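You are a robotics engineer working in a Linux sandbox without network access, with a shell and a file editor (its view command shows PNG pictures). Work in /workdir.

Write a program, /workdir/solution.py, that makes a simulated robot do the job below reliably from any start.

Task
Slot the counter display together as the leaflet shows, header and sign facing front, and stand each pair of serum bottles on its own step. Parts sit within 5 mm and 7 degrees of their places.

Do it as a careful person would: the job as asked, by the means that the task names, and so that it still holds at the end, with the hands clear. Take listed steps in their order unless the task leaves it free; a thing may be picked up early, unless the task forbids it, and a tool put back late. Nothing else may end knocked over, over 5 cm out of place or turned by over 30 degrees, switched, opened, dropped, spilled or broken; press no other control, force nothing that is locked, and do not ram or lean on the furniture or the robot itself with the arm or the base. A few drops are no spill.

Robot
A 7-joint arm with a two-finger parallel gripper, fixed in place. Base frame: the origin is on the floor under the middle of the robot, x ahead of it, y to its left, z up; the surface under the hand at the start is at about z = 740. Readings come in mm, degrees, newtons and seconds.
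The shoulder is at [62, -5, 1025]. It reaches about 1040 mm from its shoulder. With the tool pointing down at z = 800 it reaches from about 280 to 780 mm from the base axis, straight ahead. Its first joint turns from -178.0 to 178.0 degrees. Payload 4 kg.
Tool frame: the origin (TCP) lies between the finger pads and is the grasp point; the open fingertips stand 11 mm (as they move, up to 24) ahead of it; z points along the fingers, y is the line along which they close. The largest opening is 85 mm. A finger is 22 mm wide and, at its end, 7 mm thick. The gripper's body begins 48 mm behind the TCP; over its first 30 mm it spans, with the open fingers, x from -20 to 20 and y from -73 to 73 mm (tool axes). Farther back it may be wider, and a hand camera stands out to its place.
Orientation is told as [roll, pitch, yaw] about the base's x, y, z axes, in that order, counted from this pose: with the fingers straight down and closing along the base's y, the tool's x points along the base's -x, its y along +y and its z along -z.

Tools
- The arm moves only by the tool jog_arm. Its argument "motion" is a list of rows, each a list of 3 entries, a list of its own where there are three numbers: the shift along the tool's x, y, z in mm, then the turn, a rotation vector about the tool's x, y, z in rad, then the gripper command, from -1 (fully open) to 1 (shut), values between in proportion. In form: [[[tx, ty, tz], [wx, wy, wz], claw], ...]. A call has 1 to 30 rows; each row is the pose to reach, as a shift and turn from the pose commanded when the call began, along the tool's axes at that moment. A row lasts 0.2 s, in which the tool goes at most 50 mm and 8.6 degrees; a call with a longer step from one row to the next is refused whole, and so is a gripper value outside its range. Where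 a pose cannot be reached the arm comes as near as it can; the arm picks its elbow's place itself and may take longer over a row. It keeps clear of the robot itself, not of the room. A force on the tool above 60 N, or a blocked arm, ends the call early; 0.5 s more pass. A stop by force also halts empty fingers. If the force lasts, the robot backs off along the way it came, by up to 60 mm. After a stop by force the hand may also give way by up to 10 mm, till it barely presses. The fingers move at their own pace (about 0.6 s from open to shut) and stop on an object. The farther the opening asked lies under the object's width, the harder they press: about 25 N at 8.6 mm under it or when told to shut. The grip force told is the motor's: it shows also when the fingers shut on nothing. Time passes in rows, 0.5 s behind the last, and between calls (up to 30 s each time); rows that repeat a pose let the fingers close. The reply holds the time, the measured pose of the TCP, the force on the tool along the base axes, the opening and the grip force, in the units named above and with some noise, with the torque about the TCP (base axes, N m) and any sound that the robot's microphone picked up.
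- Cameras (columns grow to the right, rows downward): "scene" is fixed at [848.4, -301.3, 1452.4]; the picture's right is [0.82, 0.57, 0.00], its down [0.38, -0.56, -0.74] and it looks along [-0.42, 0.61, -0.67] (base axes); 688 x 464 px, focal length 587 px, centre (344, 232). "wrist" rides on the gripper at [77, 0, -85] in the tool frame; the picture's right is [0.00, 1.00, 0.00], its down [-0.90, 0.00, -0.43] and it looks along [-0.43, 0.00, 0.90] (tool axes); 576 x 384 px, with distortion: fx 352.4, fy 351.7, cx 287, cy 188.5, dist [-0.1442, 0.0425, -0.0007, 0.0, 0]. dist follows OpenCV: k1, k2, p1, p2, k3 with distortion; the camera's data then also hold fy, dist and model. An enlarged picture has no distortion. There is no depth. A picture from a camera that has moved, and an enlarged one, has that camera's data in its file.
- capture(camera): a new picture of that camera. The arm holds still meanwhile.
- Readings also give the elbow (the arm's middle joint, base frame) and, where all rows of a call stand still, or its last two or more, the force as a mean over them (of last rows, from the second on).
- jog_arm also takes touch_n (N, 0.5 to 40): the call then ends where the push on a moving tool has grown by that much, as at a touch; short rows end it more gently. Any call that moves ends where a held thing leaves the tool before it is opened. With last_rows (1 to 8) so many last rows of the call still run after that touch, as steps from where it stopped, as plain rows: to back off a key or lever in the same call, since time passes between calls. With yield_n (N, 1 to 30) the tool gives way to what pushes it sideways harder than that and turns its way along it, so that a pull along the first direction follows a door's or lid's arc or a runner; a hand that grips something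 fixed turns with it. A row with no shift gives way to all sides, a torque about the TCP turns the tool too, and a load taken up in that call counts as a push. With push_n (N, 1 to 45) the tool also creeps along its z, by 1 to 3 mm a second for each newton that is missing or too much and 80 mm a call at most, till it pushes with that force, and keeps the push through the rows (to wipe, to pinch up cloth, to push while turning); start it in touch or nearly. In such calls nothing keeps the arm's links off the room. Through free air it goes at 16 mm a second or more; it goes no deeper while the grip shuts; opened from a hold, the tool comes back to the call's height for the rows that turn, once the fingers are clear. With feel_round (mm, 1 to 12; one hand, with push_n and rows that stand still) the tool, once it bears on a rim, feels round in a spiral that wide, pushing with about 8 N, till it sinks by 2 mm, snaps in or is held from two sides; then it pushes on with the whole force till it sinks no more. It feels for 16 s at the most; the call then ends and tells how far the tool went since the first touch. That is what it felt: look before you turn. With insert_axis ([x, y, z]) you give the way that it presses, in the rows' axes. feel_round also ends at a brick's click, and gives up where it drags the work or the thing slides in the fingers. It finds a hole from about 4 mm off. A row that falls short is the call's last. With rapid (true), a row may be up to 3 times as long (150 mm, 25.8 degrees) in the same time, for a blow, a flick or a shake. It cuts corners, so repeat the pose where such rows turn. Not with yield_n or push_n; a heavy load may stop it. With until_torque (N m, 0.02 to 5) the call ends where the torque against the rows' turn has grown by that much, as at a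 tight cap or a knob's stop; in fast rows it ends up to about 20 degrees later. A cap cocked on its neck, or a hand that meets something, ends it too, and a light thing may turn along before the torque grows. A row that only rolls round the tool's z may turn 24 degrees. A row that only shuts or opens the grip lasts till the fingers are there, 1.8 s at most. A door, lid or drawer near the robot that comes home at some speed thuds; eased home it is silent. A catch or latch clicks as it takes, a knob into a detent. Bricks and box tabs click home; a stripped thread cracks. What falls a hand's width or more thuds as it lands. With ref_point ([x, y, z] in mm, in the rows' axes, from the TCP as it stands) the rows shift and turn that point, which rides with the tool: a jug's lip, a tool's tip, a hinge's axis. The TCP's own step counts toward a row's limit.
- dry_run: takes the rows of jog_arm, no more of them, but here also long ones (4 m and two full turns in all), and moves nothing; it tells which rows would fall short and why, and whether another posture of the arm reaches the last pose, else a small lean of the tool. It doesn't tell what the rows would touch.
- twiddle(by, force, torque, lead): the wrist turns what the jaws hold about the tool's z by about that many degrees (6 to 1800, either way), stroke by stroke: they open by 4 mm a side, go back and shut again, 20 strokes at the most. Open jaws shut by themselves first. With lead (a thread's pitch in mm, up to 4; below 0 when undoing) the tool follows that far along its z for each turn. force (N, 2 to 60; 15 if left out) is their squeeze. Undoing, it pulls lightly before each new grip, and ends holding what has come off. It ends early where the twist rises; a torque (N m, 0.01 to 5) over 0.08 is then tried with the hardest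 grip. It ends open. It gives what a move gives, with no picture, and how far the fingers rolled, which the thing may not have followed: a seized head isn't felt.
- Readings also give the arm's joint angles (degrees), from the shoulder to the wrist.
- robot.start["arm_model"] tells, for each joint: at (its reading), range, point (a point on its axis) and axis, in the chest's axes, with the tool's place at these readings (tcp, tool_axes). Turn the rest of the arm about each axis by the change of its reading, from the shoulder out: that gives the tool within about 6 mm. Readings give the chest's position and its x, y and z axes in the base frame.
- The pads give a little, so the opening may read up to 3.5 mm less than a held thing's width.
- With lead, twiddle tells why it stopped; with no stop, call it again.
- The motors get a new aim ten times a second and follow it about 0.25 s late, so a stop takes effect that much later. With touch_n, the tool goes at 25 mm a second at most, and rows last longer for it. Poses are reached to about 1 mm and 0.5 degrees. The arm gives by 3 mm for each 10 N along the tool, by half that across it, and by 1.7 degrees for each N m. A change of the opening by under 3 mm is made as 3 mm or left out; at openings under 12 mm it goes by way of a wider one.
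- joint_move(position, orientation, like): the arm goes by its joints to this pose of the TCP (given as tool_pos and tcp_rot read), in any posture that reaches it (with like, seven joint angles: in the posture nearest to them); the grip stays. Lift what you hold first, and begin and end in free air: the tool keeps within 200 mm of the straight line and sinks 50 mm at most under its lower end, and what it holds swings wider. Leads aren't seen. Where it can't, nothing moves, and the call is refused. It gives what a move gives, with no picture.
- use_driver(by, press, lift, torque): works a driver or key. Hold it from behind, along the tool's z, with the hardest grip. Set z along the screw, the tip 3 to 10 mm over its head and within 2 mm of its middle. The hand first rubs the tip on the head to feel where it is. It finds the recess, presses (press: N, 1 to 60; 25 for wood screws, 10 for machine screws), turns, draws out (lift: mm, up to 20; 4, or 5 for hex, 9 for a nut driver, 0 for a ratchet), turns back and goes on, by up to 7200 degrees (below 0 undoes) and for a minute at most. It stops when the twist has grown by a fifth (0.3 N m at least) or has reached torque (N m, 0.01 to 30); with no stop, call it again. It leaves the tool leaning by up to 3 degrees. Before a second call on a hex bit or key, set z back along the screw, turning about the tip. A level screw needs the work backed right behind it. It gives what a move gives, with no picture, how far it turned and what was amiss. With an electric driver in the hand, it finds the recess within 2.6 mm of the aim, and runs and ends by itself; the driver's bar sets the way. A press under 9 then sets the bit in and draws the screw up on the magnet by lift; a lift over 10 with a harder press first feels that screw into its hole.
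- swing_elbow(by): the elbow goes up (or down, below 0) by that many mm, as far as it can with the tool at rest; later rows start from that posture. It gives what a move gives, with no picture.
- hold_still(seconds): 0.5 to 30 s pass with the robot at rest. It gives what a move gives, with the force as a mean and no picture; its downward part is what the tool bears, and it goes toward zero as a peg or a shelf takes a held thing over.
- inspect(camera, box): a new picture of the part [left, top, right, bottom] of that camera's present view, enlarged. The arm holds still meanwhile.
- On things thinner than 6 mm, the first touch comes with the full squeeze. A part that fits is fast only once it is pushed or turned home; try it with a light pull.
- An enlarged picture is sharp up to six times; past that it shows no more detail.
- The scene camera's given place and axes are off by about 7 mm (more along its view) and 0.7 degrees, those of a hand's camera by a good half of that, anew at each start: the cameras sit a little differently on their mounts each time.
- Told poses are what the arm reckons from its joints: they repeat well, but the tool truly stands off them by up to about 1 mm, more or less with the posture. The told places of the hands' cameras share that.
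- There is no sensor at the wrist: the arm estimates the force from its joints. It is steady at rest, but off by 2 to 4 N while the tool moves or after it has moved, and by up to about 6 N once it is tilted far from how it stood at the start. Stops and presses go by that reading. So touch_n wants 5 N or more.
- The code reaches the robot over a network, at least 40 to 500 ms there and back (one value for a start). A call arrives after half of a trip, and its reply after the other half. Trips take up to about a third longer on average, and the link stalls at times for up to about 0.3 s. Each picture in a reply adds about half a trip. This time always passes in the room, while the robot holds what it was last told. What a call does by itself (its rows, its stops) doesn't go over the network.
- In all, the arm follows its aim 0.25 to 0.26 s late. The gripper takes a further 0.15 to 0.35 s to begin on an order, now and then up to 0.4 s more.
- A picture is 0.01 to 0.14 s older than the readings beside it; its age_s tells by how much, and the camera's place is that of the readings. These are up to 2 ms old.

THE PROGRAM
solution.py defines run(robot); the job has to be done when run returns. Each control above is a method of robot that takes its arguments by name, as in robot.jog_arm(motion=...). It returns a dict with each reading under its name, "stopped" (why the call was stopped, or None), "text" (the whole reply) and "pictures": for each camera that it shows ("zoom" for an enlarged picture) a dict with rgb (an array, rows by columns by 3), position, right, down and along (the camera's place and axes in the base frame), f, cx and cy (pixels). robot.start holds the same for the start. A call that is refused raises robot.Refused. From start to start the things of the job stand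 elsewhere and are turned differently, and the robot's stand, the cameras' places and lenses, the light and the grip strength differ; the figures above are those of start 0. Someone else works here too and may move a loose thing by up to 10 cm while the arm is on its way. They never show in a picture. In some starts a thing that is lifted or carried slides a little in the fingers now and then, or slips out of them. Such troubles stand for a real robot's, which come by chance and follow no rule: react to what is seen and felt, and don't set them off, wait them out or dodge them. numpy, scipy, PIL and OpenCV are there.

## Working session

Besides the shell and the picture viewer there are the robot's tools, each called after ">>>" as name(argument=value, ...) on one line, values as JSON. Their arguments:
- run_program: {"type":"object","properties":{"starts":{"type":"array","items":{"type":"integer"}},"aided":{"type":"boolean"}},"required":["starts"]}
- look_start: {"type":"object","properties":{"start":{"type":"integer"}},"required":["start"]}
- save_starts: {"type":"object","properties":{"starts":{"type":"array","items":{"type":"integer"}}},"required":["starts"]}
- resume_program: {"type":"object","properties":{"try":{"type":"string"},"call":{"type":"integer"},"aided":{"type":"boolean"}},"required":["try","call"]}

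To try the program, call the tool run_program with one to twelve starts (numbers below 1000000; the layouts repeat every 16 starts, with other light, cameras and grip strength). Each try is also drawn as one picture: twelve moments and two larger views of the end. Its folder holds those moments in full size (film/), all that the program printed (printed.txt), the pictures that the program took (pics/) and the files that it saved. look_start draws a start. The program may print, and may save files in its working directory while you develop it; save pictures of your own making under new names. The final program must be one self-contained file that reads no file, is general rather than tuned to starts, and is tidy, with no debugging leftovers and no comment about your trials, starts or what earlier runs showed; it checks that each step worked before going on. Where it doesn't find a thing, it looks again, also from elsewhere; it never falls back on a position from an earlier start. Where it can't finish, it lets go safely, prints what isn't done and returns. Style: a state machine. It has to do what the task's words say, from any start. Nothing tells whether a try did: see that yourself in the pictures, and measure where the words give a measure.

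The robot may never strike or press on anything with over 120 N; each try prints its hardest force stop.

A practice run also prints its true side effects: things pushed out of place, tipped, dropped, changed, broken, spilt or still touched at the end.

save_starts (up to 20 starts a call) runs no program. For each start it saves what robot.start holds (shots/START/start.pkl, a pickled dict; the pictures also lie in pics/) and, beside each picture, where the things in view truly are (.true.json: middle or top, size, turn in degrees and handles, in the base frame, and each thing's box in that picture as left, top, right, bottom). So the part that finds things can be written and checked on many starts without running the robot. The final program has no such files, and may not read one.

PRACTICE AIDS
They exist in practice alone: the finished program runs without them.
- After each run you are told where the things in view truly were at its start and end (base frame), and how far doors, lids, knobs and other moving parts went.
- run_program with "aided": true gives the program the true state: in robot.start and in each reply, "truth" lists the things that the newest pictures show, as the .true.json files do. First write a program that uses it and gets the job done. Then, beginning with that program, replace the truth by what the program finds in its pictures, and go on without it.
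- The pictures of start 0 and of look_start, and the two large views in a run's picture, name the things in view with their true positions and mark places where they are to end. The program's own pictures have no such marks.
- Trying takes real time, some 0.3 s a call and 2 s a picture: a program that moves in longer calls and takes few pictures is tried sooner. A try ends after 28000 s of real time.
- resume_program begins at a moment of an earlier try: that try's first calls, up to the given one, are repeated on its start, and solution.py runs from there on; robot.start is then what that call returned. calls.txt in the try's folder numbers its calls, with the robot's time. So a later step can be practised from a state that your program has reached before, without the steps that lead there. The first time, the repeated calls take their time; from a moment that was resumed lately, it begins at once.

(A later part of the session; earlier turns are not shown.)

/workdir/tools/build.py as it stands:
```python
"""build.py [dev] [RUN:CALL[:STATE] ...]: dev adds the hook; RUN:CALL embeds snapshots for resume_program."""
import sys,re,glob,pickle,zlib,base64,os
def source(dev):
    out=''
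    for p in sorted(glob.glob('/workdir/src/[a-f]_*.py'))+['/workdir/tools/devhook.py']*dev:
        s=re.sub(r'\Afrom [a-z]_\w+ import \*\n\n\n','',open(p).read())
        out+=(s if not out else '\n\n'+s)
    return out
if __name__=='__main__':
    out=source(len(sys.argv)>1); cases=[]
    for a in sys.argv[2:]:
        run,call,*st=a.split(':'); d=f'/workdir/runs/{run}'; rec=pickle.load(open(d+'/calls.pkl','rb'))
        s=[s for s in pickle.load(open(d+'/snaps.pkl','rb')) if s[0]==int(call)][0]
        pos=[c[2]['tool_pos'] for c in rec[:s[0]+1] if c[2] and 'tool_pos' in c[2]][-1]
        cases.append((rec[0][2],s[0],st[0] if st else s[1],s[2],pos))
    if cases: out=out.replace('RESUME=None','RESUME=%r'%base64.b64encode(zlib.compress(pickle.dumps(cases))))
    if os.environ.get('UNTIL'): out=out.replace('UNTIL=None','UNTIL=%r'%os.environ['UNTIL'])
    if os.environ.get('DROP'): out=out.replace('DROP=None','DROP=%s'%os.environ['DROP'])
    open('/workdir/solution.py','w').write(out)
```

```bash
cd /workdir && python tools/build.py && python -m pyflakes solution.py 2>&1 | head; wc solution.py; awk 'length>120' solution.py | wc -l; grep -n "open(\|pickle\|truth\|print(" solution.py; sed -n 1,421p src/a_geometry.py
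```

```text
python3.13: No module named pyflakes
  2225  13116 107646 solution.py
0
1811:            print("Stopped:", reason)
2219:            print("The hand couldn't be taken clear.")
2221:        print("Not done: " + ", ".join(undone) if undone else "The display stands complete.")
"""Slots a card counter display together and stands six serum bottles on its steps.

Every part is found by fitting its model to the camera pictures. A state machine
takes the parts in the leaflet's order: find, pick, carry, insert, check.
Lengths are in mm, angles in degrees, poses are 4 x 4 matrices in the base frame.
"""
from collections import Counter
from copy import copy
from dataclasses import dataclass, replace
from enum import Enum, auto
from functools import cached_property, lru_cache
from itertools import product

import cv2
import numpy as np
from scipy.ndimage import gaussian_filter
from scipy.spatial import KDTree
from scipy.spatial.transform import Rotation

# ------------------------------------------------------------------ poses

X, Y, Z = np.eye(3)
inv = np.linalg.inv
norm = np.linalg.norm


def unit(v):
    return v / np.maximum(norm(v, axis=-1, keepdims=True), 1e-9)


def shift(*p):
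    T = np.eye(4)
    T[:3, 3] = np.ravel(p)
    return T


def turn(axis, degrees=1.0):
    T = np.eye(4)
    T[:3, :3] = Rotation.from_rotvec(np.asarray(axis, float) * degrees, degrees=True).as_matrix()
    return T


def place(T):
    return T[:3, 3]


def rotvec(T):
    return Rotation.from_matrix(T[:3, :3]).as_rotvec(degrees=True)


def apply(T, points):
    return np.asarray(points, float) @ T[:3, :3].T + T[:3, 3]


def turned_about(point, axis, degrees=1.0):
    return shift(point) @ turn(axis, degrees) @ shift(-np.asarray(point))


def twist(x):
    """The pose that shifts by x[:3] and turns by the rotation vector x[3:]."""
    return shift(x[:3]) @ turn(x[3:])


def offset(A, B):
    """The shift and turn that lead from pose A to pose B, along A's axes."""
    D = inv(A) @ B
    return np.r_[place(D), rotvec(D)]


def between(A, B, share):
    return A @ twist(offset(A, B) * share)


def heading(v):
    return np.degrees(np.arctan2(v[1], v[0]))


def levelled(T, height):
    """A pose set level at a height, with the heading of its x kept."""
    return shift(*place(T)[:2], height) @ turn(Z, heading(T[:3, 0]))


def angle(a, b):
    return np.degrees(np.arccos(np.clip(unit(a) @ unit(b), -1, 1)))


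# ------------------------------------------------------------------ solids

class Solids:
    """A set of boxes, some with rounded upright edges, for sight lines and clearances."""

    def __init__(self, poses=(), halves=(), radii=()):
        self.poses = np.reshape(poses, (-1, 4, 4)).astype(float)
        self.halves = np.reshape(halves, (-1, 3)).astype(float)
        self.radii = np.ravel(radii).astype(float)

    @staticmethod
    def box(xs, ys, zs, radius=0.0):
        ends = np.array([xs, ys, zs], float)
        return Solids(shift(ends.mean(1)), np.ptp(ends, axis=1) / 2, radius)

    @staticmethod
    def join(sets):
        sets = [Solids(), *sets]
        return Solids(np.concatenate([s.poses for s in sets]),
                      np.concatenate([s.halves for s in sets]),
                      np.concatenate([s.radii for s in sets]))

    def at(self, T):
        return Solids(T @ self.poses, self.halves, self.radii)

    def local(self, points):
        return (points[None] - self.poses[:, None, :3, 3]) @ self.poses[:, :3, :3]

    def only(self, keep):
        return Solids(self.poses[keep], self.halves[keep], self.radii[keep])

    def near(self, centre, radius):
        return self.only(self.distances(np.array([centre]))[:, 0] < radius)

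    def distances(self, points):
        """Signed distance of each point (columns) from each solid (rows)."""
        q = np.abs(self.local(points)) - self.halves[:, None]
        radii = self.radii[:, None]
        across = q[..., :2] + radii[..., None]
        across = norm(np.maximum(across, 0), axis=-1) + np.minimum(across.max(-1), 0) - radii
        up = q[..., 2]
        outside = np.hypot(np.maximum(across, 0), np.maximum(up, 0))
        return outside + np.minimum(np.maximum(across, up), 0)

    def clearance(self, points):
        """The least distance of the points from the solids, up to 50."""
        groups = np.resize(points, (len(points) // 20 + 1, 20, 3))
        rough = self.distances(groups[:, 10])
        close = rough - norm(groups - groups[:, 10:11], axis=-1).max(1) <= rough.min(initial=50.0)
        return self.only(close.any(1)).distances(groups[close.any(0)].reshape(-1, 3)).min(initial=50.0)

    def hide(self, eye, points, grow=0.0):
        """Which of the points lie behind a solid, seen from the eye."""
        halves = (self.halves + grow - 0.3 * self.radii[:, None] * [1, 1, 0])[:, None]
        start = self.local(np.array([eye]))
        ray = self.local(points) - start
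        ray[np.abs(ray) < 1e-9] = 1e-9
        a, b = (-halves - start) / ray, (halves - start) / ray
        enter, leave = np.minimum(a, b).max(-1), np.maximum(a, b).min(-1)
        return ((enter < leave) & (enter > 0) & (enter < 1)).any(0)

    def surface(self, spacing):
        """Points spread over the faces of the solids, with neighbours following each other."""
        points = []
        for T, half, radius in zip(self.poses, self.halves, self.radii):
            axes = [np.linspace(-h, h, int(np.ceil(2 * h / spacing)) + 1) for h in half]
            grid = np.stack(np.meshgrid(*axes), -1).reshape(-1, 3)
            grid = grid[(np.abs(grid) > half - 1e-6).any(1)]
            if radius:
                grid[:, :2] *= radius / np.maximum(norm(grid[:, :2], axis=1, keepdims=True), radius)
            points.append(apply(T, grid))
        points = np.concatenate(points)
        return points[KDTree(points).indices]


# ------------------------------------------------------------------ shapes of the parts

KRAFT, CUT, TEAL, WHITE, RED, PINK, PURPLE, YELLOW = range(8)


class Shape:
    """A part's model: points along its edges, each with the face that it bounds, and solids."""

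    def __init__(self, name, colour, solids, rests, twins=(np.eye(4),)):
        self.name, self.colour, self.back = name, colour, colour
        self.solids = Solids.join(solids)
        self.points = self.solids.surface(10)
        self.rests = rests                  # the turns in which it can lie on a level top
        self.twins = twins                  # the turns that leave it looking the same
        self.round = False
        self.lookalikes = []                # changes of pose that leave it looking nearly the same
        self.proof = 0.5                    # the share of its outline that has to show
        self.band = 5.0                     # how far inside its outline its colours are looked for
        self.normal = self.thickness = None     # of a plate
        self.rows = []

    def edge(self, a, b, left, right, both=True, spacing=4.0):
        """An edge from a to b between two faces, each given as (normal, colour)."""
        a, b = np.asarray(a, float), np.asarray(b, float)
        length = norm(b - a)
        count = max(1, round(length / spacing))
        along = (b - a) / length
        faces = [(left, right, along), (right, left, -along)]
        for (normal, colour), (other, other_colour), way in faces[:1 + both]:
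            for share in (np.arange(count) + 0.5) / count:
                self.rows.append([*(a + (b - a) * share), *way, *normal, *other,
                                  colour, other_colour, length / count])

    def plate(self, outline, u, v, half, front, back, rim):
        """An outline (anticlockwise in u, v) drawn out to both sides of its plane."""
        n = np.cross(u, v)
        corners = np.array(outline, float) @ np.array([u, v])
        self.normal, self.thickness = n, 2 * half
        ends = np.roll(corners, -1, 0)
        normals = np.cross(unit(ends - corners), n)
        rims = np.broadcast_to(rim, len(corners))
        for i, (a, b) in enumerate(zip(corners, ends)):
            facet = (normals[i], rims[i])
            self.edge(a + n * half, b + n * half, (n, front), facet)
            self.edge(b - n * half, a - n * half, (-n, back), facet)
            self.edge(a + n * half, a - n * half, facet, (normals[i - 1], rims[i - 1]))

    def lathe(self, profile, colours, sectors=24):
        """A body turned about z from a profile of (radius, z), bottom to top."""
        profile = np.array(profile, float)
        steps = unit(np.diff(profile, axis=0))

        def ray(k):
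            return turn(Z, 360 * k / sectors)[:3, 0]

        def point(i, k):
            return ray(k) * profile[i, 0] + Z * profile[i, 1]

        def face(i, k):
            return ray(k + 0.5) * steps[i, 1] - Z * steps[i, 0], colours[i]

        for k in range(sectors):
            for i in range(1, len(steps)):
                self.edge(point(i, k), point(i, k + 1), face(i, k), face(i - 1, k))
                if i < len(steps) - 1:
                    self.edge(point(i + 1, k), point(i, k), face(i, k), face(i, k - 1))

    def headings(self, rest):
        """The range of yaws over which the part looks different when it rests in this way."""
        return 360 // len(self.twins) if abs(rest[2, 2]) > 0.9 else 360

    @cached_property
    def edges(self):
        return Edges(np.array(self.rows))

    @cached_property
    def sparse_edges(self):
        """An even sample of the edges of the printed and painted faces."""
        table = self.edges.table[self.edges.colour != CUT]
        count = min(len(table), 400 if self.round else 120)
        share = table[:, 14].sum() / count
        table = table[np.searchsorted(np.cumsum(table[:, 14]), (np.arange(count) + 0.5) * share)]
        table[:, 14] = share
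        return Edges(table)


class Edges:
    """Columns of a shape's table of edge points."""

    def __init__(self, table):
        self.table = table
        self.point, self.along = table[:, 0:3], table[:, 3:6]
        self.normal, self.other = table[:, 6:9], table[:, 9:12]
        self.colour, self.other_colour = table[:, 12].astype(int), table[:, 13].astype(int)
        self.length = table[:, 14]
        self.flat = (self.normal * self.other).sum(1) < 0.9

    def showing(self, eyes):
        """Which points show as an outline or a change of colour; eyes are in the part's frame."""
        grazing = 0.1 * norm(eyes, axis=-1, keepdims=True)

        def facing(normal):
            return eyes @ normal.T > (normal * self.point).sum(1) + grazing * self.flat
        return facing(self.normal) & (~facing(self.other) | (self.colour != self.other_colour))


UPRIGHT = np.eye(4)
HALF_TURN = turn(Z, 180)
SIDE_X, SIDE_Y, SIDE_SLOT_FLOOR = 70.0, 9.3, -7.0       # in the plinth's frame
SIGN_Y, SIGN_SLOT_FLOOR = -97.8, -1.0
TREADS = [(-61.7, -21.0), (-8.7, 9.0), (44.3, 39.0)]    # y and z in a side's frame
FORK_Y, FORK_FLOOR, FORK_TOP = 79.0, 49.0, 76.0
RECESS_X, RECESS_FLOOR = 32.0, 9.0                      # in a step's frame


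def notches(bottom, depth):
    """The lower outline of a part that straddles both sides, from left to right."""
    notch = [(-6.7, 0), (-3.7, 4.5), (-3.7, depth), (3.7, depth), (3.7, 4.5), (6.7, 0)]
    return [(x + dx, bottom + dz) for x in (-SIDE_X, SIDE_X) for dx, dz in notch]


def make_plinth():
    shape = Shape("plinth", KRAFT, [Solids.box((-100, 100), (-111, 111), (-13, 13))], [UPRIGHT])
    shape.plate([(-100, -111), (100, -111), (100, 111), (-100, 111)], X, Y, 13,
                KRAFT, KRAFT, [TEAL, KRAFT, KRAFT, KRAFT])
    slots = [((x, SIDE_Y, 13), Y, 93, 6.7, 3.7, 4.0) for x in (-SIDE_X, SIDE_X)]
    for middle, axis, reach, mouth, throat, depth in slots + [((0, SIGN_Y, 13), X, 41, 4.6, 2.6, 3.0)]:
        for along in (axis, -axis):
            out = np.cross(Z, along)
            bevel = (unit(Z * (mouth - throat) - out * depth), KRAFT)
            rim, lip = middle + out * mouth, middle + out * throat - Z * depth
            end = middle + along * reach
            shape.edge(rim - along * reach, rim + along * reach, (Z, KRAFT), bevel, False)
            shape.edge(lip - along * reach, lip + along * reach, bevel, (-out, CUT), False)
            shape.edge(end + out * throat, end - out * throat, (Z, KRAFT), (-along, CUT), False, 2)
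    return shape


def make_side():
    outline = [(-92, -76), (92, -76), (92, 72), (89, 76), (86, 76), (83, 72), (83, FORK_FLOOR),
               (75, FORK_FLOOR), (75, 72), (72.3, 76), (69.5, 76), (67, 72)]
    solids = [Solids.box((-3, 3), (67, 92), (-76, FORK_FLOOR)),
              Solids.box((-3, 3), (67, 75), (FORK_FLOOR, FORK_TOP)),
              Solids.box((-3, 3), (83, 92), (FORK_FLOOR, FORK_TOP))]
    for y, z in reversed(TREADS):
        lip = y - 30.3
        outline += [(lip + 53, z), (lip + 7.5, z), (lip + 7.5, z + 6), (lip + 4.8, z + 10),
                    (lip + 2.6, z + 10), (lip, z + 6)]
        solids += [Solids.box((-3, 3), (lip, lip + 53), (-76, z)),
                   Solids.box((-3, 3), (lip + 0.7, lip + 6.8), (z, z + 9))]
    shape = Shape("side", TEAL, solids, [UPRIGHT, turn(Y, 90), turn(Y, -90)])
    shape.plate(outline, Y, Z, 3, TEAL, TEAL, CUT)
    return shape


def make_step():
    solids = [Solids.box((-92, 92), (-22, 22), (3, 15))]
    solids += [Solids.box(xs, ys, (-15, 3)) for xs in ((-92, -74), (-66, 66), (74, 92))
               for ys in ((-22, -17), (17, 22))]
    shape = Shape("step", WHITE, solids, [UPRIGHT, turn(X, 90), turn(X, 180), turn(Y, 90)], (UPRIGHT, HALF_TURN))
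    shape.proof = 0.7
    shape.lookalikes = [shift(way * 2 * RECESS_X, 0, 0) for way in (1, -1)]
    wall = [(-92, -15), *notches(-15, 18), (92, -15)]
    for T in shape.twins:
        x, y = T[:3, 0], T[:3, 1]
        foot = apply(T, [(u, -22, v) for u, v in wall])
        for a, b in zip(foot, foot[1:]):
            cut = np.cross(unit(b - a), -y), CUT
            shape.edge(a, b, (-y, WHITE), cut, False)
            shape.edge(b + y * 5, a + y * 5, (y, WHITE), cut, False)
        shape.edge(*apply(T, [(-92, -22, 15), (92, -22, 15)]), (Z, WHITE), (-y, WHITE))
        for half, top, order in ((22, 15, 1), (17, 3, -1)):
            end = apply(T, [(92, -half, -15), (92, -half, top), (92, half, top), (92, half, -15)])[::order]
            for a, b in zip(end, end[1:]):
                shape.edge(a, b, (np.cross(x, unit(b - a)), WHITE), (x, CUT), False)
        rays = [turn(Z, -a)[:3, 0] for a in np.linspace(0, 360, 33)]
        for a, b in zip(rays, rays[1:]):
            middle = x * RECESS_X + Z * 15
            shape.edge(middle + a * 14, middle + b * 14, (Z, WHITE), (-unit(a + b), CUT), False)
    return shape


def header_top(x):
    return 23.5 + 29 * np.sqrt(1 - (x / 98) ** 2)


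def make_header():
    solids = [Solids.box((-x, x), (-3, 3), (low, header_top(x)))
              for x, low in ((98, -32.5), (88, 23), (66, 36), (35, 44))]
    solids += [Solids.box(xs, (-3, 3), (-52.5, -32.5)) for xs in ((-98, -74), (-66, 66), (74, 98))]
    shape = Shape("header", TEAL, solids, [UPRIGHT, turn(X, 90), turn(X, -90)])
    shape.back = KRAFT
    arc = [(x, header_top(x)) for x in 98 * np.cos(np.linspace(0, np.pi, 25))]
    shape.plate([(-98, -52.5), *notches(-52.5, 20), (98, -52.5), *arc], X, Z, 3, KRAFT, KRAFT, CUT)
    label = np.array([(-92, -3, -26.5), (92, -3, -26.5), (92, -3, 25.5), (-92, -3, 25.5)])
    for a, b in zip(label, np.roll(label, -1, 0)):
        shape.edge(a, b, (-Y, TEAL), (-Y, KRAFT))
    return shape


def make_sign():
    shape = Shape("sign", RED, [Solids.box((-40, 40), (-2, 2), (-21, 21))],
                  [UPRIGHT, turn(X, 90), turn(X, -90)])
    shape.back, shape.band, shape.proof = WHITE, 3.0, 0.42
    shape.plate([(-40, -21), (40, -21), (40, 21), (-40, 21)], X, Z, 2, RED, WHITE, WHITE)
    return shape


def make_rack(half, gap):
    """Two rails along x that hold a plate upright."""
    rails = [(gap / 2, gap / 2 + 7.7), (-gap / 2 - 7.7, -gap / 2)]
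    shape = Shape("rack", KRAFT, [Solids.box((-half, half), ys, (-6, 6)) for ys in rails], [UPRIGHT])
    for near, far in rails:
        shape.plate([(-half, near), (half, near), (half, far), (-half, far)], X, Y, 6, KRAFT, KRAFT, KRAFT)
    return shape


def make_bottle(name, colour):
    solids = [Solids.box((-13, 13), (-13, 13), (-34, 14), 13),
              Solids.box((-9, 9), (-9, 9), (14, 34), 9)]
    spins = [turn(Z, spin) for spin in range(0, 360, 15)]
    shape = Shape(name + " bottle", colour, solids, [UPRIGHT, turn(Y, 90)], spins)
    shape.round, shape.proof = True, 0.33
    profile = [(0, -34), (11, -34), (13, -31.5), (13, -21), (13, -5), (13, 11), (12, 14),
               (9.1, 16), (9.1, 33.3), (8.4, 34), (0, 34)]
    shape.lathe(profile, [colour] * 3 + [WHITE] + [colour] * 6)
    return shape


PLINTH, SIDE, STEP, HEADER, SIGN = make_plinth(), make_side(), make_step(), make_header(), make_sign()
BOTTLES = [make_bottle("pink", PINK), make_bottle("yellow", YELLOW), make_bottle("purple", PURPLE)]
RACKS = {SIDE: make_rack(60, 6.6), HEADER: make_rack(45, 6.6), SIGN: make_rack(25, 4.6)}


# ------------------------------------------------------------------ the hand

def tip_reach(opening):
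    """How far the fingertips stand ahead of the TCP at an opening."""
    return np.sqrt(57.15 ** 2 - (opening / 2 - 4.9) ** 2) - 32.0


def hand_solids(opening):
    """Fingers, linkage, body, wrist and camera in the tool frame."""
    inner, tip = opening / 2, tip_reach(opening)
    elbow = np.array([0, 62, -66 - opening * 0.2])
    knuckle = np.array([0, inner + 20, tip - 50])
    link = shift((elbow + knuckle) / 2) @ turn(X, heading((knuckle - elbow)[1:]) - 90)
    finger = Solids.join([
        Solids.box((-11, 11), (inner, inner + 7.5), (tip - 24, tip)),
        Solids.box((-11, 11), (inner, inner + 13), (tip - 40, tip - 24)),
        Solids.box((-14, 14), (inner + 2, inner + 25), (tip - 57, tip - 40)),
        Solids(link, (14, 7, norm(knuckle - elbow) / 2 + 5), 0)])
    return Solids.join([
        finger, finger.at(HALF_TURN),
        Solids.box((-20, 20), (-inner - 14, inner + 14), (-78, -48)),
        Solids.box((-20, 20), (-52, 52), (-110, -78)),
        Solids.box((-39, 39), (-39, 39), (-140, -78), 39),
        Solids.box((-46, 46), (-46, 46), (-310, -140), 46),
        Solids.box((38, 106), (-20, 20), (-125, -75)),
        Solids.box((40, 88), (-48, 48), (-190, -145))])
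```

>>> run_program(starts=[1000,1001,1002,1003,1004,1005,1006,1007,1008,1009,1010,1011])

```text
start 1000: the program ran to its end; ended at 531 s after 352 calls; force stops 0; side effects: none; picture: runs/043_start1000/film.png
truly, at the start (base frame, mm): display side middle [383.0, 468.0, 824.0], turned -45.0 degrees; display side middle [341.0, 511.0, 824.0], turned -45.0 degrees; display step middle [783.0, 288.0, 763.0], turned -45.0 degrees; serum bottle middle [499.0, 239.0, 782.0], turned -20.0 degrees; serum bottle middle [376.0, 362.0, 782.0], turned -95.0 degrees; display step middle [726.0, 231.0, 763.0], turned -45.0 degrees; serum bottle middle [581.0, 157.0, 782.0], turned 30.0 degrees; serum bottle middle [458.0, 280.0, 782.0], turned -45.0 degrees; display step middle [670.0, 175.0, 763.0], turned -45.0 degrees; serum bottle middle [417.0, 321.0, 782.0], turned -70.0 degrees; serum bottle middle [540.0, 198.0, 782.0], turned 5.0 degrees; display header middle [433.0, 645.0, 800.0], turned -45.0 degrees; display sign middle [277.0, 581.0, 769.0], turned -45.0 degrees; display work board middle [528.0, 387.0, 750.0], turned -45.0 degrees; display plinth middle [557.0, 416.0, 761.0], turned -45.0 degrees
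truly, at the end (base frame, mm): display side middle [615.0, 376.0, 830.0], turned -45.0 degrees; display side middle [516.0, 476.0, 830.0], turned -45.0 degrees; display step middle [597.0, 457.0, 867.0], turned -45.0 degrees; serum bottle middle [545.0, 362.0, 850.0], turned -18.0 degrees; serum bottle middle [500.0, 407.0, 850.0], turned -102.0 degrees; display step middle [560.0, 420.0, 837.0], turned -45.0 degrees; serum bottle middle [583.0, 397.0, 880.0], turned 60.0 degrees; serum bottle middle [537.0, 443.0, 880.0], turned -30.0 degrees; display step middle [521.0, 383.0, 807.0], turned -45.0 degrees; serum bottle middle [574.0, 480.0, 910.0], turned -66.0 degrees; serum bottle middle [620.0, 434.0, 910.0], turned 27.0 degrees; display header middle [622.0, 483.0, 912.0], turned -45.0 degrees; display sign middle [488.0, 350.0, 781.0], turned -45.0 degrees; display work board middle [529.0, 387.0, 750.0], turned -45.0 degrees; display plinth middle [558.0, 419.0, 761.0], turned -45.0 degrees
The display stands complete.

start 1001: the program ran to its end; ended at 574 s after 351 calls; force stops 0; side effects: none; picture: runs/043_start1001/film.png
truly, at the start (base frame, mm): display side middle [348.0, 503.0, 824.0], turned -45.0 degrees; display side middle [305.0, 546.0, 824.0], turned -45.0 degrees; display step middle [747.0, 323.0, 763.0], turned -45.0 degrees; serum bottle middle [464.0, 274.0, 782.0], turned -20.0 degrees; serum bottle middle [341.0, 397.0, 782.0], turned -95.0 degrees; display step middle [691.0, 267.0, 763.0], turned -45.0 degrees; serum bottle middle [546.0, 192.0, 782.0], turned 30.0 degrees; serum bottle middle [423.0, 315.0, 782.0], turned -45.0 degrees; display step middle [634.0, 210.0, 763.0], turned -45.0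 degrees; serum bottle middle [397.0, 351.0, 782.0], turned -71.0 degrees; serum bottle middle [505.0, 233.0, 782.0], turned 5.0 degrees; display header middle [397.0, 680.0, 800.0], turned -45.0 degrees; display sign middle [242.0, 617.0, 769.0], turned -45.0 degrees; display work board middle [493.0, 422.0, 750.0], turned -45.0 degrees; display plinth middle [522.0, 451.0, 761.0], turned -45.0 degrees
truly, at the end (base frame, mm): display side middle [577.0, 410.0, 830.0], turned -45.0 degrees; display side middle [479.0, 510.0, 830.0], turned -45.0 degrees; display step middle [559.0, 492.0, 867.0], turned -45.0 degrees; serum bottle middle [507.0, 395.0, 850.0], turned -3.0 degrees; serum bottle middle [463.0, 440.0, 850.0], turned -98.0 degrees; display step middle [522.0, 455.0, 837.0], turned -45.0 degrees; serum bottle middle [545.0, 432.0, 880.0], turned 54.0 degrees; serum bottle middle [500.0, 478.0, 880.0], turned -40.0 degrees; display step middle [484.0, 418.0, 807.0], turned -45.0 degrees; serum bottle middle [537.0, 515.0, 910.0], turned -118.0 degrees; serum bottle middle [581.0, 469.0, 910.0], turned 26.0 degrees; display header middle [586.0, 516.0, 912.0], turned -45.0 degrees; display sign middle [453.0, 383.0, 781.0], turned -45.0 degrees; display work board middle [493.0, 422.0, 750.0], turned -45.0 degrees; display plinth middle [522.0, 453.0, 761.0], turned -45.0 degrees
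The display stands complete.

start 1002: the program ran to its end; ended at 612 s after 414 calls; force stops 0; side effects: none; picture: runs/043_start1002/film.png
truly, at the start (base frame, mm): display side middle [454.0, 468.0, 824.0], turned -45.0 degrees; display side middle [412.0, 511.0, 824.0], turned -45.0 degrees; display step middle [853.0, 288.0, 763.0], turned -45.0 degrees; serum bottle middle [570.0, 239.0, 782.0], turned -20.0 degrees; serum bottle middle [436.0, 355.0, 782.0], turned 142.0 degrees; display step middle [797.0, 231.0, 763.0], turned -45.0 degrees; serum bottle middle [652.0, 157.0, 782.0], turned 30.0 degrees; serum bottle middle [529.0, 280.0, 782.0], turned -45.0 degrees; display step middle [740.0, 175.0, 763.0], turned -45.0 degrees; serum bottle middle [488.0, 321.0, 782.0], turned -70.0 degrees; serum bottle middle [611.0, 198.0, 782.0], turned 5.0 degrees; display header middle [503.0, 645.0, 800.0], turned -45.0 degrees; display sign middle [348.0, 581.0, 769.0], turned -45.0 degrees
truly, at the end (base frame, mm): display side middle [682.0, 375.0, 830.0], turned -45.0 degrees; display side middle [584.0, 475.0, 830.0], turned -45.0 degrees; display step middle [665.0, 457.0, 867.0], turned -45.0 degrees; serum bottle middle [612.0, 359.0, 850.0], turned -19.0 degrees; serum bottle middle [568.0, 406.0, 850.0], turned 146.0 degrees; display step middle [627.0, 420.0, 837.0], turned -45.0 degrees; serum bottle middle [649.0, 396.0, 880.0], turned 48.0 degrees; serum bottle middle [605.0, 443.0, 880.0], turned -35.0 degrees; display step middle [589.0, 383.0, 807.0], turned -45.0 degrees; serum bottle middle [641.0, 480.0, 910.0], turned -72.0 degrees; serum bottle middle [687.0, 434.0, 910.0], turned -1.0 degrees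; display header middle [691.0, 481.0, 912.0], turned -45.0 degrees; display sign middle [557.0, 349.0, 781.0], turned -45.0 degrees; display work board middle [600.0, 385.0, 750.0], turned -45.0 degrees; display plinth middle [626.0, 418.0, 761.0], turned -45.0 degrees
The display stands complete.

start 1003: the program ran to its end; ended at 545 s after 350 calls; force stops 0; side effects: none; picture: runs/043_start1003/film.png
truly, at the start (base frame, mm): display side middle [313.0, 468.0, 824.0], turned -45.0 degrees; display side middle [270.0, 511.0, 824.0], turned -45.0 degrees; display step middle [712.0, 288.0, 763.0], turned -45.0 degrees; serum bottle middle [429.0, 239.0, 782.0], turned -20.0 degrees; serum bottle middle [280.0, 369.0, 782.0], turned 105.0 degrees; display step middle [655.0, 231.0, 763.0], turned -45.0 degrees; serum bottle middle [511.0, 157.0, 782.0], turned 30.0 degrees; serum bottle middle [385.0, 287.0, 782.0], turned 91.0 degrees; display step middle [599.0, 175.0, 763.0], turned -45.0 degrees; serum bottle middle [346.0, 321.0, 782.0], turned -70.0 degrees; serum bottle middle [470.0, 198.0, 782.0], turned 5.0 degrees; display header middle [362.0, 645.0, 800.0], turned -45.0 degrees; display sign middle [206.0, 581.0, 769.0], turned -45.0 degrees; display work board middle [457.0, 387.0, 750.0], turned -45.0 degrees; display plinth middle [486.0, 416.0, 761.0], turned -45.0 degrees
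truly, at the end (base frame, mm): display side middle [544.0, 375.0, 830.0], turned -45.0 degrees; display side middle [445.0, 474.0, 830.0], turned -45.0 degrees; display step middle [527.0, 455.0, 867.0], turned -45.0 degrees; serum bottle middle [474.0, 359.0, 850.0], turned -6.0 degrees; serum bottle middle [429.0, 403.0, 850.0], turned 96.0 degrees; display step middle [489.0, 419.0, 837.0], turned -45.0 degrees; serum bottle middle [511.0, 396.0, 880.0], turned 57.0 degrees; serum bottle middle [467.0, 441.0, 880.0], turned 93.0 degrees; display step middle [451.0, 381.0, 807.0], turned -45.0 degrees; serum bottle middle [504.0, 478.0, 910.0], turned -109.0 degrees; serum bottle middle [550.0, 432.0, 910.0], turned 19.0 degrees; display header middle [551.0, 481.0, 912.0], turned -45.0 degrees; display sign middle [419.0, 347.0, 781.0], turned -45.0 degrees; display work board middle [458.0, 387.0, 750.0], turned -45.0 degrees; display plinth middle [488.0, 417.0, 761.0], turned -45.0 degrees
The display stands complete.

start 1004: the program ran to its end; ended at 610 s after 355 calls; force stops 0; side effects: none; picture: runs/043_start1004/film.png
truly, at the start (base frame, mm): display side middle [419.0, 433.0, 824.0], turned -45.0 degrees; display side middle [376.0, 475.0, 824.0], turned -45.0 degrees; display step middle [818.0, 252.0, 763.0], turned -45.0 degrees; serum bottle middle [549.0, 211.0, 782.0], turned 156.0 degrees; serum bottle middle [419.0, 337.0, 782.0], turned -121.0 degrees; display step middle [762.0, 196.0, 763.0], turned -45.0 degrees; serum bottle middle [640.0, 124.0, 782.0], turned -106.0 degrees; serum bottle middle [494.0, 245.0, 782.0], turned -45.0 degrees; display step middle [705.0, 139.0, 763.0], turned -45.0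 degrees; serum bottle middle [453.0, 286.0, 782.0], turned -70.0 degrees; serum bottle middle [576.0, 163.0, 782.0], turned 5.0 degrees; display header middle [468.0, 610.0, 800.0], turned -45.0 degrees; display sign middle [313.0, 546.0, 769.0], turned -45.0 degrees; display work board middle [564.0, 351.0, 750.0], turned -45.0 degrees; display plinth middle [593.0, 380.0, 761.0], turned -45.0 degrees
truly, at the end (base frame, mm): display side middle [649.0, 339.0, 830.0], turned -45.0 degrees; display side middle [550.0, 439.0, 830.0], turned -45.0 degrees; display step middle [631.0, 421.0, 867.0], turned -45.0 degrees; serum bottle middle [579.0, 323.0, 850.0], turned 165.0 degrees; serum bottle middle [534.0, 367.0, 850.0], turned -109.0 degrees; display step middle [593.0, 383.0, 837.0], turned -45.0 degrees; serum bottle middle [616.0, 362.0, 880.0], turned -89.0 degrees; serum bottle middle [571.0, 405.0, 880.0], turned -27.0 degrees; display step middle [556.0, 346.0, 807.0], turned -45.0 degrees; serum bottle middle [608.0, 444.0, 910.0], turned -62.0 degrees; serum bottle middle [654.0, 398.0, 910.0], turned 11.0 degrees; display header middle [656.0, 445.0, 912.0], turned -45.0 degrees; display sign middle [524.0, 312.0, 781.0], turned -45.0 degrees; display work board middle [563.0, 351.0, 750.0], turned -45.0 degrees; display plinth middle [593.0, 382.0, 761.0], turned -45.0 degrees
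The display stands complete.

start 1005: the program ran to its end; ended at 489 s after 354 calls; force stops 0; side effects: none; picture: runs/043_start1005/film.png
truly, at the start (base frame, mm): display side middle [206.0, 503.0, 824.0], turned -45.0 degrees; display side middle [164.0, 546.0, 824.0], turned -45.0 degrees; display step middle [606.0, 323.0, 763.0], turned -45.0 degrees; serum bottle middle [341.0, 281.0, 782.0], turned 108.0 degrees; serum bottle middle [199.0, 397.0, 782.0], turned -95.0 degrees; display step middle [549.0, 267.0, 763.0], turned -45.0 degrees; serum bottle middle [404.0, 192.0, 782.0], turned 30.0 degrees; serum bottle middle [282.0, 330.0, 782.0], turned -7.0 degrees; display step middle [493.0, 210.0, 763.0], turned -45.0 degrees; serum bottle middle [248.0, 375.0, 782.0], turned 91.0 degrees; serum bottle middle [363.0, 233.0, 782.0], turned 5.0 degrees; display header middle [256.0, 680.0, 800.0], turned -45.0 degrees; display sign middle [100.0, 617.0, 769.0], turned -45.0 degrees; display plinth middle [380.0, 451.0, 761.0], turned -45.0 degrees; display work board middle [351.0, 422.0, 750.0], turned -45.0 degrees; display leaflet middle [616.0, 611.0, 873.0], turned -53.0 degrees
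truly, at the end (base frame, mm): display side middle [440.0, 408.0, 830.0], turned -44.0 degrees; display side middle [340.0, 506.0, 830.0], turned -44.0 degrees; display step middle [422.0, 488.0, 867.0], turned 136.0 degrees; serum bottle middle [325.0, 435.0, 850.0], turned 129.0 degrees; serum bottle middle [371.0, 390.0, 850.0], turned -114.0 degrees; display step middle [384.0, 450.0, 837.0], turned 136.0 degrees; serum bottle middle [360.0, 472.0, 880.0], turned 68.0 degrees; serum bottle middle [407.0, 428.0, 880.0], turned -19.0 degrees; display step middle [348.0, 412.0, 807.0], turned 136.0 degrees; serum bottle middle [444.0, 465.0, 910.0], turned 71.0 degrees; serum bottle middle [398.0, 510.0, 910.0], turned 23.0 degrees; display header middle [445.0, 514.0, 912.0], turned -45.0 degrees; display sign middle [315.0, 381.0, 781.0], turned -44.0 degrees; display work board middle [352.0, 422.0, 750.0], turned -45.0 degrees; display plinth middle [383.0, 450.0, 761.0], turned -44.0 degrees
The display stands complete.

start 1006: the program ran to its end; ended at 485 s after 354 calls; force stops 0; side effects: none; picture: runs/043_start1006/film.png
truly, at the start (base frame, mm): display side middle [277.0, 574.0, 824.0], turned -45.0 degrees; display side middle [235.0, 617.0, 824.0], turned -45.0 degrees; display step middle [677.0, 394.0, 763.0], turned -45.0 degrees; serum bottle middle [393.0, 345.0, 782.0], turned -20.0 degrees; serum bottle middle [257.0, 493.0, 782.0], turned 98.0 degrees; display step middle [620.0, 337.0, 763.0], turned -45.0 degrees; serum bottle middle [475.0, 263.0, 782.0], turned 30.0 degrees; serum bottle middle [352.0, 386.0, 782.0], turned -45.0 degrees; display step middle [564.0, 281.0, 763.0], turned -45.0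 degrees; serum bottle middle [311.0, 427.0, 782.0], turned -70.0 degrees; serum bottle middle [438.0, 291.0, 782.0], turned 114.0 degrees; display header middle [327.0, 751.0, 800.0], turned -45.0 degrees; display sign middle [171.0, 687.0, 769.0], turned -45.0 degrees
truly, at the end (base frame, mm): display side middle [509.0, 478.0, 830.0], turned -45.0 degrees; display side middle [409.0, 577.0, 830.0], turned -44.0 degrees; display step middle [491.0, 559.0, 867.0], turned 136.0 degrees; serum bottle middle [393.0, 505.0, 850.0], turned -4.0 degrees; serum bottle middle [439.0, 461.0, 850.0], turned 77.0 degrees; display step middle [454.0, 521.0, 837.0], turned 136.0 degrees; serum bottle middle [477.0, 499.0, 880.0], turned 48.0 degrees; serum bottle middle [431.0, 543.0, 880.0], turned -36.0 degrees; display step middle [416.0, 483.0, 807.0], turned 135.0 degrees; serum bottle middle [513.0, 537.0, 910.0], turned -90.0 degrees; serum bottle middle [467.0, 581.0, 910.0], turned 164.0 degrees; display header middle [515.0, 585.0, 912.0], turned -44.0 degrees; display sign middle [383.0, 451.0, 781.0], turned -45.0 degrees; display work board middle [422.0, 493.0, 750.0], turned -45.0 degrees; display plinth middle [452.0, 521.0, 761.0], turned -45.0 degrees
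The display stands complete.

start 1007: the program ran to its end; ended at 472 s after 351 calls; force stops 0; side effects: none; picture: runs/043_start1007/film.png
truly, at the start (base frame, mm): display side middle [383.0, 397.0, 824.0], turned -45.0 degrees; display side middle [341.0, 440.0, 824.0], turned -45.0 degrees; display step middle [783.0, 217.0, 763.0], turned -45.0 degrees; serum bottle middle [502.0, 184.0, 782.0], turned -126.0 degrees; serum bottle middle [376.0, 291.0, 782.0], turned -95.0 degrees; display step middle [726.0, 161.0, 763.0], turned -45.0 degrees; serum bottle middle [598.0, 97.0, 782.0], turned -76.0 degrees; serum bottle middle [458.0, 209.0, 782.0], turned -45.0 degrees; display step middle [670.0, 104.0, 763.0], turned -45.0 degrees; serum bottle middle [417.0, 250.0, 782.0], turned -70.0 degrees; serum bottle middle [540.0, 127.0, 782.0], turned 5.0 degrees; display header middle [433.0, 574.0, 800.0], turned -45.0 degrees; display sign middle [277.0, 511.0, 769.0], turned -45.0 degrees; display work board middle [528.0, 316.0, 750.0], turned -45.0 degrees; display plinth middle [557.0, 345.0, 761.0], turned -45.0 degrees
truly, at the end (base frame, mm): display side middle [614.0, 302.0, 830.0], turned -45.0 degrees; display side middle [515.0, 401.0, 830.0], turned -45.0 degrees; display step middle [596.0, 384.0, 867.0], turned -45.0 degrees; serum bottle middle [545.0, 285.0, 850.0], turned -125.0 degrees; serum bottle middle [499.0, 331.0, 850.0], turned -112.0 degrees; display step middle [559.0, 346.0, 837.0], turned -45.0 degrees; serum bottle middle [582.0, 323.0, 880.0], turned -54.0 degrees; serum bottle middle [537.0, 369.0, 880.0], turned -22.0 degrees; display step middle [522.0, 308.0, 807.0], turned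 -45.0 degrees; serum bottle middle [574.0, 407.0, 910.0], turned -61.0 degrees; serum bottle middle [619.0, 362.0, 910.0], turned 32.0 degrees; display header middle [621.0, 408.0, 912.0], turned -45.0 degrees; display sign middle [489.0, 276.0, 781.0], turned -45.0 degrees; display work board middle [528.0, 316.0, 750.0], turned -45.0 degrees; display plinth middle [558.0, 345.0, 761.0], turned -45.0 degrees
The display stands complete.

start 1008: the program ran to its end; ended at 539 s after 364 calls; force stops 0; side effects: none; picture: runs/043_start1008/film.png
truly, at the start (base frame, mm): display side middle [313.0, 397.0, 824.0], turned -45.0 degrees; display side middle [270.0, 440.0, 824.0], turned -45.0 degrees; display step middle [712.0, 217.0, 763.0], turned -45.0 degrees; serum bottle middle [429.0, 168.0, 782.0], turned -20.0 degrees; serum bottle middle [313.0, 301.0, 782.0], turned -23.0 degrees; display step middle [655.0, 161.0, 763.0], turned -45.0 degrees; serum bottle middle [511.0, 86.0, 782.0], turned 30.0 degrees; serum bottle middle [400.0, 219.0, 782.0], turned -45.0 degrees; display step middle [599.0, 104.0, 763.0], turned -45.0 degrees; serum bottle middle [346.0, 250.0, 782.0], turned -70.0 degrees; serum bottle middle [470.0, 127.0, 782.0], turned 5.0 degrees; display header middle [362.0, 574.0, 800.0], turned -45.0 degrees; display sign middle [206.0, 511.0, 769.0], turned -45.0 degrees; display work board middle [458.0, 316.0, 750.0], turned -45.0 degrees; display plinth middle [486.0, 345.0, 761.0], turned -45.0 degrees
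truly, at the end (base frame, mm): display side middle [543.0, 302.0, 830.0], turned -45.0 degrees; display side middle [444.0, 401.0, 830.0], turned -45.0 degrees; display step middle [526.0, 383.0, 867.0], turned -45.0 degrees; serum bottle middle [474.0, 285.0, 850.0], turned -10.0 degrees; serum bottle middle [429.0, 330.0, 850.0], turned -27.0 degrees; display step middle [488.0, 345.0, 837.0], turned -45.0 degrees; serum bottle middle [511.0, 323.0, 880.0], turned 54.0 degrees; serum bottle middle [466.0, 369.0, 880.0], turned -40.0 degrees; display step middle [451.0, 308.0, 807.0], turned -45.0 degrees; serum bottle middle [503.0, 405.0, 910.0], turned -65.0 degrees; serum bottle middle [548.0, 361.0, 910.0], turned 38.0 degrees; display header middle [550.0, 408.0, 912.0], turned -45.0 degrees; display sign middle [417.0, 274.0, 781.0], turned -45.0 degrees; display work board middle [457.0, 316.0, 750.0], turned -45.0 degrees; display plinth middle [487.0, 345.0, 761.0], turned -45.0 degrees
The display stands complete.

start 1009: the program ran to its end; ended at 592 s after 348 calls; force stops 0; side effects: none; picture: runs/043_start1009/film.png
truly, at the start (base frame, mm): display side middle [383.0, 397.0, 824.0], turned -45.0 degrees; display side middle [341.0, 440.0, 824.0], turned -45.0 degrees; display step middle [783.0, 217.0, 763.0], turned -45.0 degrees; serum bottle middle [499.0, 185.0, 782.0], turned -29.0 degrees; serum bottle middle [367.0, 291.0, 782.0], turned 71.0 degrees; display step middle [726.0, 161.0, 763.0], turned -45.0 degrees; serum bottle middle [581.0, 86.0, 782.0], turned 30.0 degrees; serum bottle middle [458.0, 209.0, 782.0], turned -45.0 degrees; display step middle [670.0, 104.0, 763.0], turned -45.0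 degrees; serum bottle middle [417.0, 250.0, 782.0], turned -70.0 degrees; serum bottle middle [540.0, 127.0, 782.0], turned 5.0 degrees; display header middle [433.0, 574.0, 800.0], turned -45.0 degrees; display sign middle [277.0, 511.0, 769.0], turned -45.0 degrees
truly, at the end (base frame, mm): display side middle [615.0, 303.0, 830.0], turned -45.0 degrees; display side middle [516.0, 403.0, 830.0], turned -45.0 degrees; display step middle [597.0, 385.0, 867.0], turned -45.0 degrees; serum bottle middle [544.0, 288.0, 850.0], turned -17.0 degrees; serum bottle middle [500.0, 334.0, 850.0], turned 75.0 degrees; display step middle [559.0, 348.0, 837.0], turned -45.0 degrees; serum bottle middle [581.0, 326.0, 880.0], turned 46.0 degrees; serum bottle middle [535.0, 370.0, 880.0], turned -8.0 degrees; display step middle [521.0, 311.0, 807.0], turned -45.0 degrees; serum bottle middle [575.0, 408.0, 910.0], turned -63.0 degrees; serum bottle middle [620.0, 362.0, 910.0], turned 38.0 degrees; display header middle [622.0, 409.0, 912.0], turned -45.0 degrees; display sign middle [489.0, 277.0, 781.0], turned -45.0 degrees; display work board middle [528.0, 316.0, 750.0], turned -45.0 degrees; display plinth middle [558.0, 346.0, 761.0], turned -45.0 degrees
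The display stands complete.

start 1010: the program ran to its end; ended at 519 s after 351 calls; force stops 0; side effects: none; picture: runs/043_start1010/film.png
truly, at the start (base frame, mm): display side middle [313.0, 397.0, 824.0], turned -45.0 degrees; display side middle [270.0, 440.0, 824.0], turned -45.0 degrees; display step middle [712.0, 217.0, 763.0], turned -45.0 degrees; serum bottle middle [429.0, 168.0, 782.0], turned -20.0 degrees; serum bottle middle [293.0, 315.0, 782.0], turned 21.0 degrees; display step middle [655.0, 161.0, 763.0], turned -45.0 degrees; serum bottle middle [511.0, 86.0, 782.0], turned 30.0 degrees; serum bottle middle [387.0, 209.0, 782.0], turned -45.0 degrees; display step middle [599.0, 104.0, 763.0], turned -45.0 degrees; serum bottle middle [346.0, 250.0, 782.0], turned -70.0 degrees; serum bottle middle [485.0, 136.0, 782.0], turned -149.0 degrees; display header middle [362.0, 574.0, 800.0], turned -45.0 degrees; display sign middle [206.0, 511.0, 769.0], turned -45.0 degrees; display work board middle [457.0, 316.0, 750.0], turned -45.0 degrees; display plinth middle [486.0, 345.0, 761.0], turned -45.0 degrees
truly, at the end (base frame, mm): display side middle [543.0, 304.0, 830.0], turned -45.0 degrees; display side middle [445.0, 402.0, 830.0], turned -45.0 degrees; display step middle [525.0, 384.0, 867.0], turned -45.0 degrees; serum bottle middle [473.0, 287.0, 850.0], turned -9.0 degrees; serum bottle middle [428.0, 333.0, 850.0], turned 16.0 degrees; display step middle [488.0, 347.0, 837.0], turned -45.0 degrees; serum bottle middle [510.0, 325.0, 880.0], turned 57.0 degrees; serum bottle middle [465.0, 370.0, 880.0], turned -29.0 degrees; display step middle [450.0, 310.0, 807.0], turned -45.0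 degrees; serum bottle middle [502.0, 407.0, 910.0], turned -70.0 degrees; serum bottle middle [549.0, 362.0, 910.0], turned -117.0 degrees; display header middle [550.0, 409.0, 912.0], turned -45.0 degrees; display sign middle [419.0, 276.0, 781.0], turned -45.0 degrees; display work board middle [457.0, 316.0, 750.0], turned -45.0 degrees; display plinth middle [487.0, 346.0, 761.0], turned -45.0 degrees
The display stands complete.

start 1011: the program ran to its end; ended at 487 s after 354 calls; force stops 0; side effects: none; picture: runs/043_start1011/film.png
truly, at the start (base frame, mm): display side middle [277.0, 574.0, 824.0], turned -45.0 degrees; display side middle [235.0, 617.0, 824.0], turned -45.0 degrees; display step middle [677.0, 394.0, 763.0], turned -45.0 degrees; serum bottle middle [393.0, 345.0, 782.0], turned -20.0 degrees; serum bottle middle [252.0, 500.0, 782.0], turned -98.0 degrees; display step middle [620.0, 337.0, 763.0], turned -45.0 degrees; serum bottle middle [475.0, 263.0, 782.0], turned 30.0 degrees; serum bottle middle [358.0, 399.0, 782.0], turned 75.0 degrees; display step middle [564.0, 281.0, 763.0], turned -45.0 degrees; serum bottle middle [311.0, 427.0, 782.0], turned -70.0 degrees; serum bottle middle [434.0, 304.0, 782.0], turned 5.0 degrees; display header middle [327.0, 751.0, 800.0], turned -45.0 degrees; display sign middle [171.0, 687.0, 769.0], turned -45.0 degrees
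truly, at the end (base frame, mm): display side middle [510.0, 479.0, 830.0], turned -44.0 degrees; display side middle [410.0, 577.0, 830.0], turned -44.0 degrees; display step middle [492.0, 560.0, 867.0], turned 136.0 degrees; serum bottle middle [394.0, 507.0, 850.0], turned -3.0 degrees; serum bottle middle [440.0, 463.0, 850.0], turned -126.0 degrees; display step middle [455.0, 522.0, 837.0], turned 136.0 degrees; serum bottle middle [431.0, 545.0, 880.0], turned 69.0 degrees; serum bottle middle [478.0, 500.0, 880.0], turned 66.0 degrees; display step middle [417.0, 485.0, 807.0], turned 136.0 degrees; serum bottle middle [515.0, 537.0, 910.0], turned -87.0 degrees; serum bottle middle [469.0, 582.0, 910.0], turned 20.0 degrees; display header middle [516.0, 585.0, 912.0], turned -44.0 degrees; display sign middle [385.0, 452.0, 781.0], turned -45.0 degrees; display work board middle [422.0, 493.0, 750.0], turned -45.0 degrees; display plinth middle [453.0, 521.0, 761.0], turned -44.0 degrees
The display stands complete.
```

```bash
cd /workdir && cp solution.py /workdir/tools/final_043.py.txt && ls runs/043_start1000 runs/043_start1000/film; head -c 600 runs/043_start1000/calls.txt; echo; grep -il "left the tool\|thud" runs/043_*/calls.txt; tail -3 runs/043_start1000/calls.txt | cut -c1-300
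```

```text
runs/043_start1000:
calls.txt
film
film.png
pics
printed.txt
solution.py

runs/043_start1000/film:
00_0s.png
01_26s.png
02_66s.png
03_94s.png
04_119s.png
05_150s.png
06_177s.png
07_225s.png
08_285s.png
09_354s.png
10_440s.png
11_531s.png
1 1.5 s jog_arm
2 2.4 s jog_arm
3 8.1 s joint_move
4 8.3 s capture
5 10.8 s jog_arm
6 11.0 s capture
7 13.1 s jog_arm
8 13.3 s capture
9 16.9 s jog_arm
10 17.2 s capture
11 19.5 s jog_arm
12 19.7 s capture
13 21.9 s jog_arm
14 22.1 s capture
15 25.6 s jog_arm
16 25.8 s capture
17 27.7 s jog_arm
18 27.9 s capture
19 45.8 s inspect
20 46.2 s inspect
21 54.0 s jog_arm
22 58.4 s jog_arm
23 58.7 s capture
24 59.0 s inspect
25 60.7 s jog_arm
26 62.9 s jog_arm
27 63.9 s jog_arm
28 64.8 s jog_arm
29 65.8 s jog_arm
30 66.0 s capture
31 67.0 s jog_arm
32 69.2 s jog_arm
33 70.5 s jog_arm
34 74.4 s jog_ar
350 529.8 s jog_arm
351 530.1 s capture
352 530.4 s inspect
```

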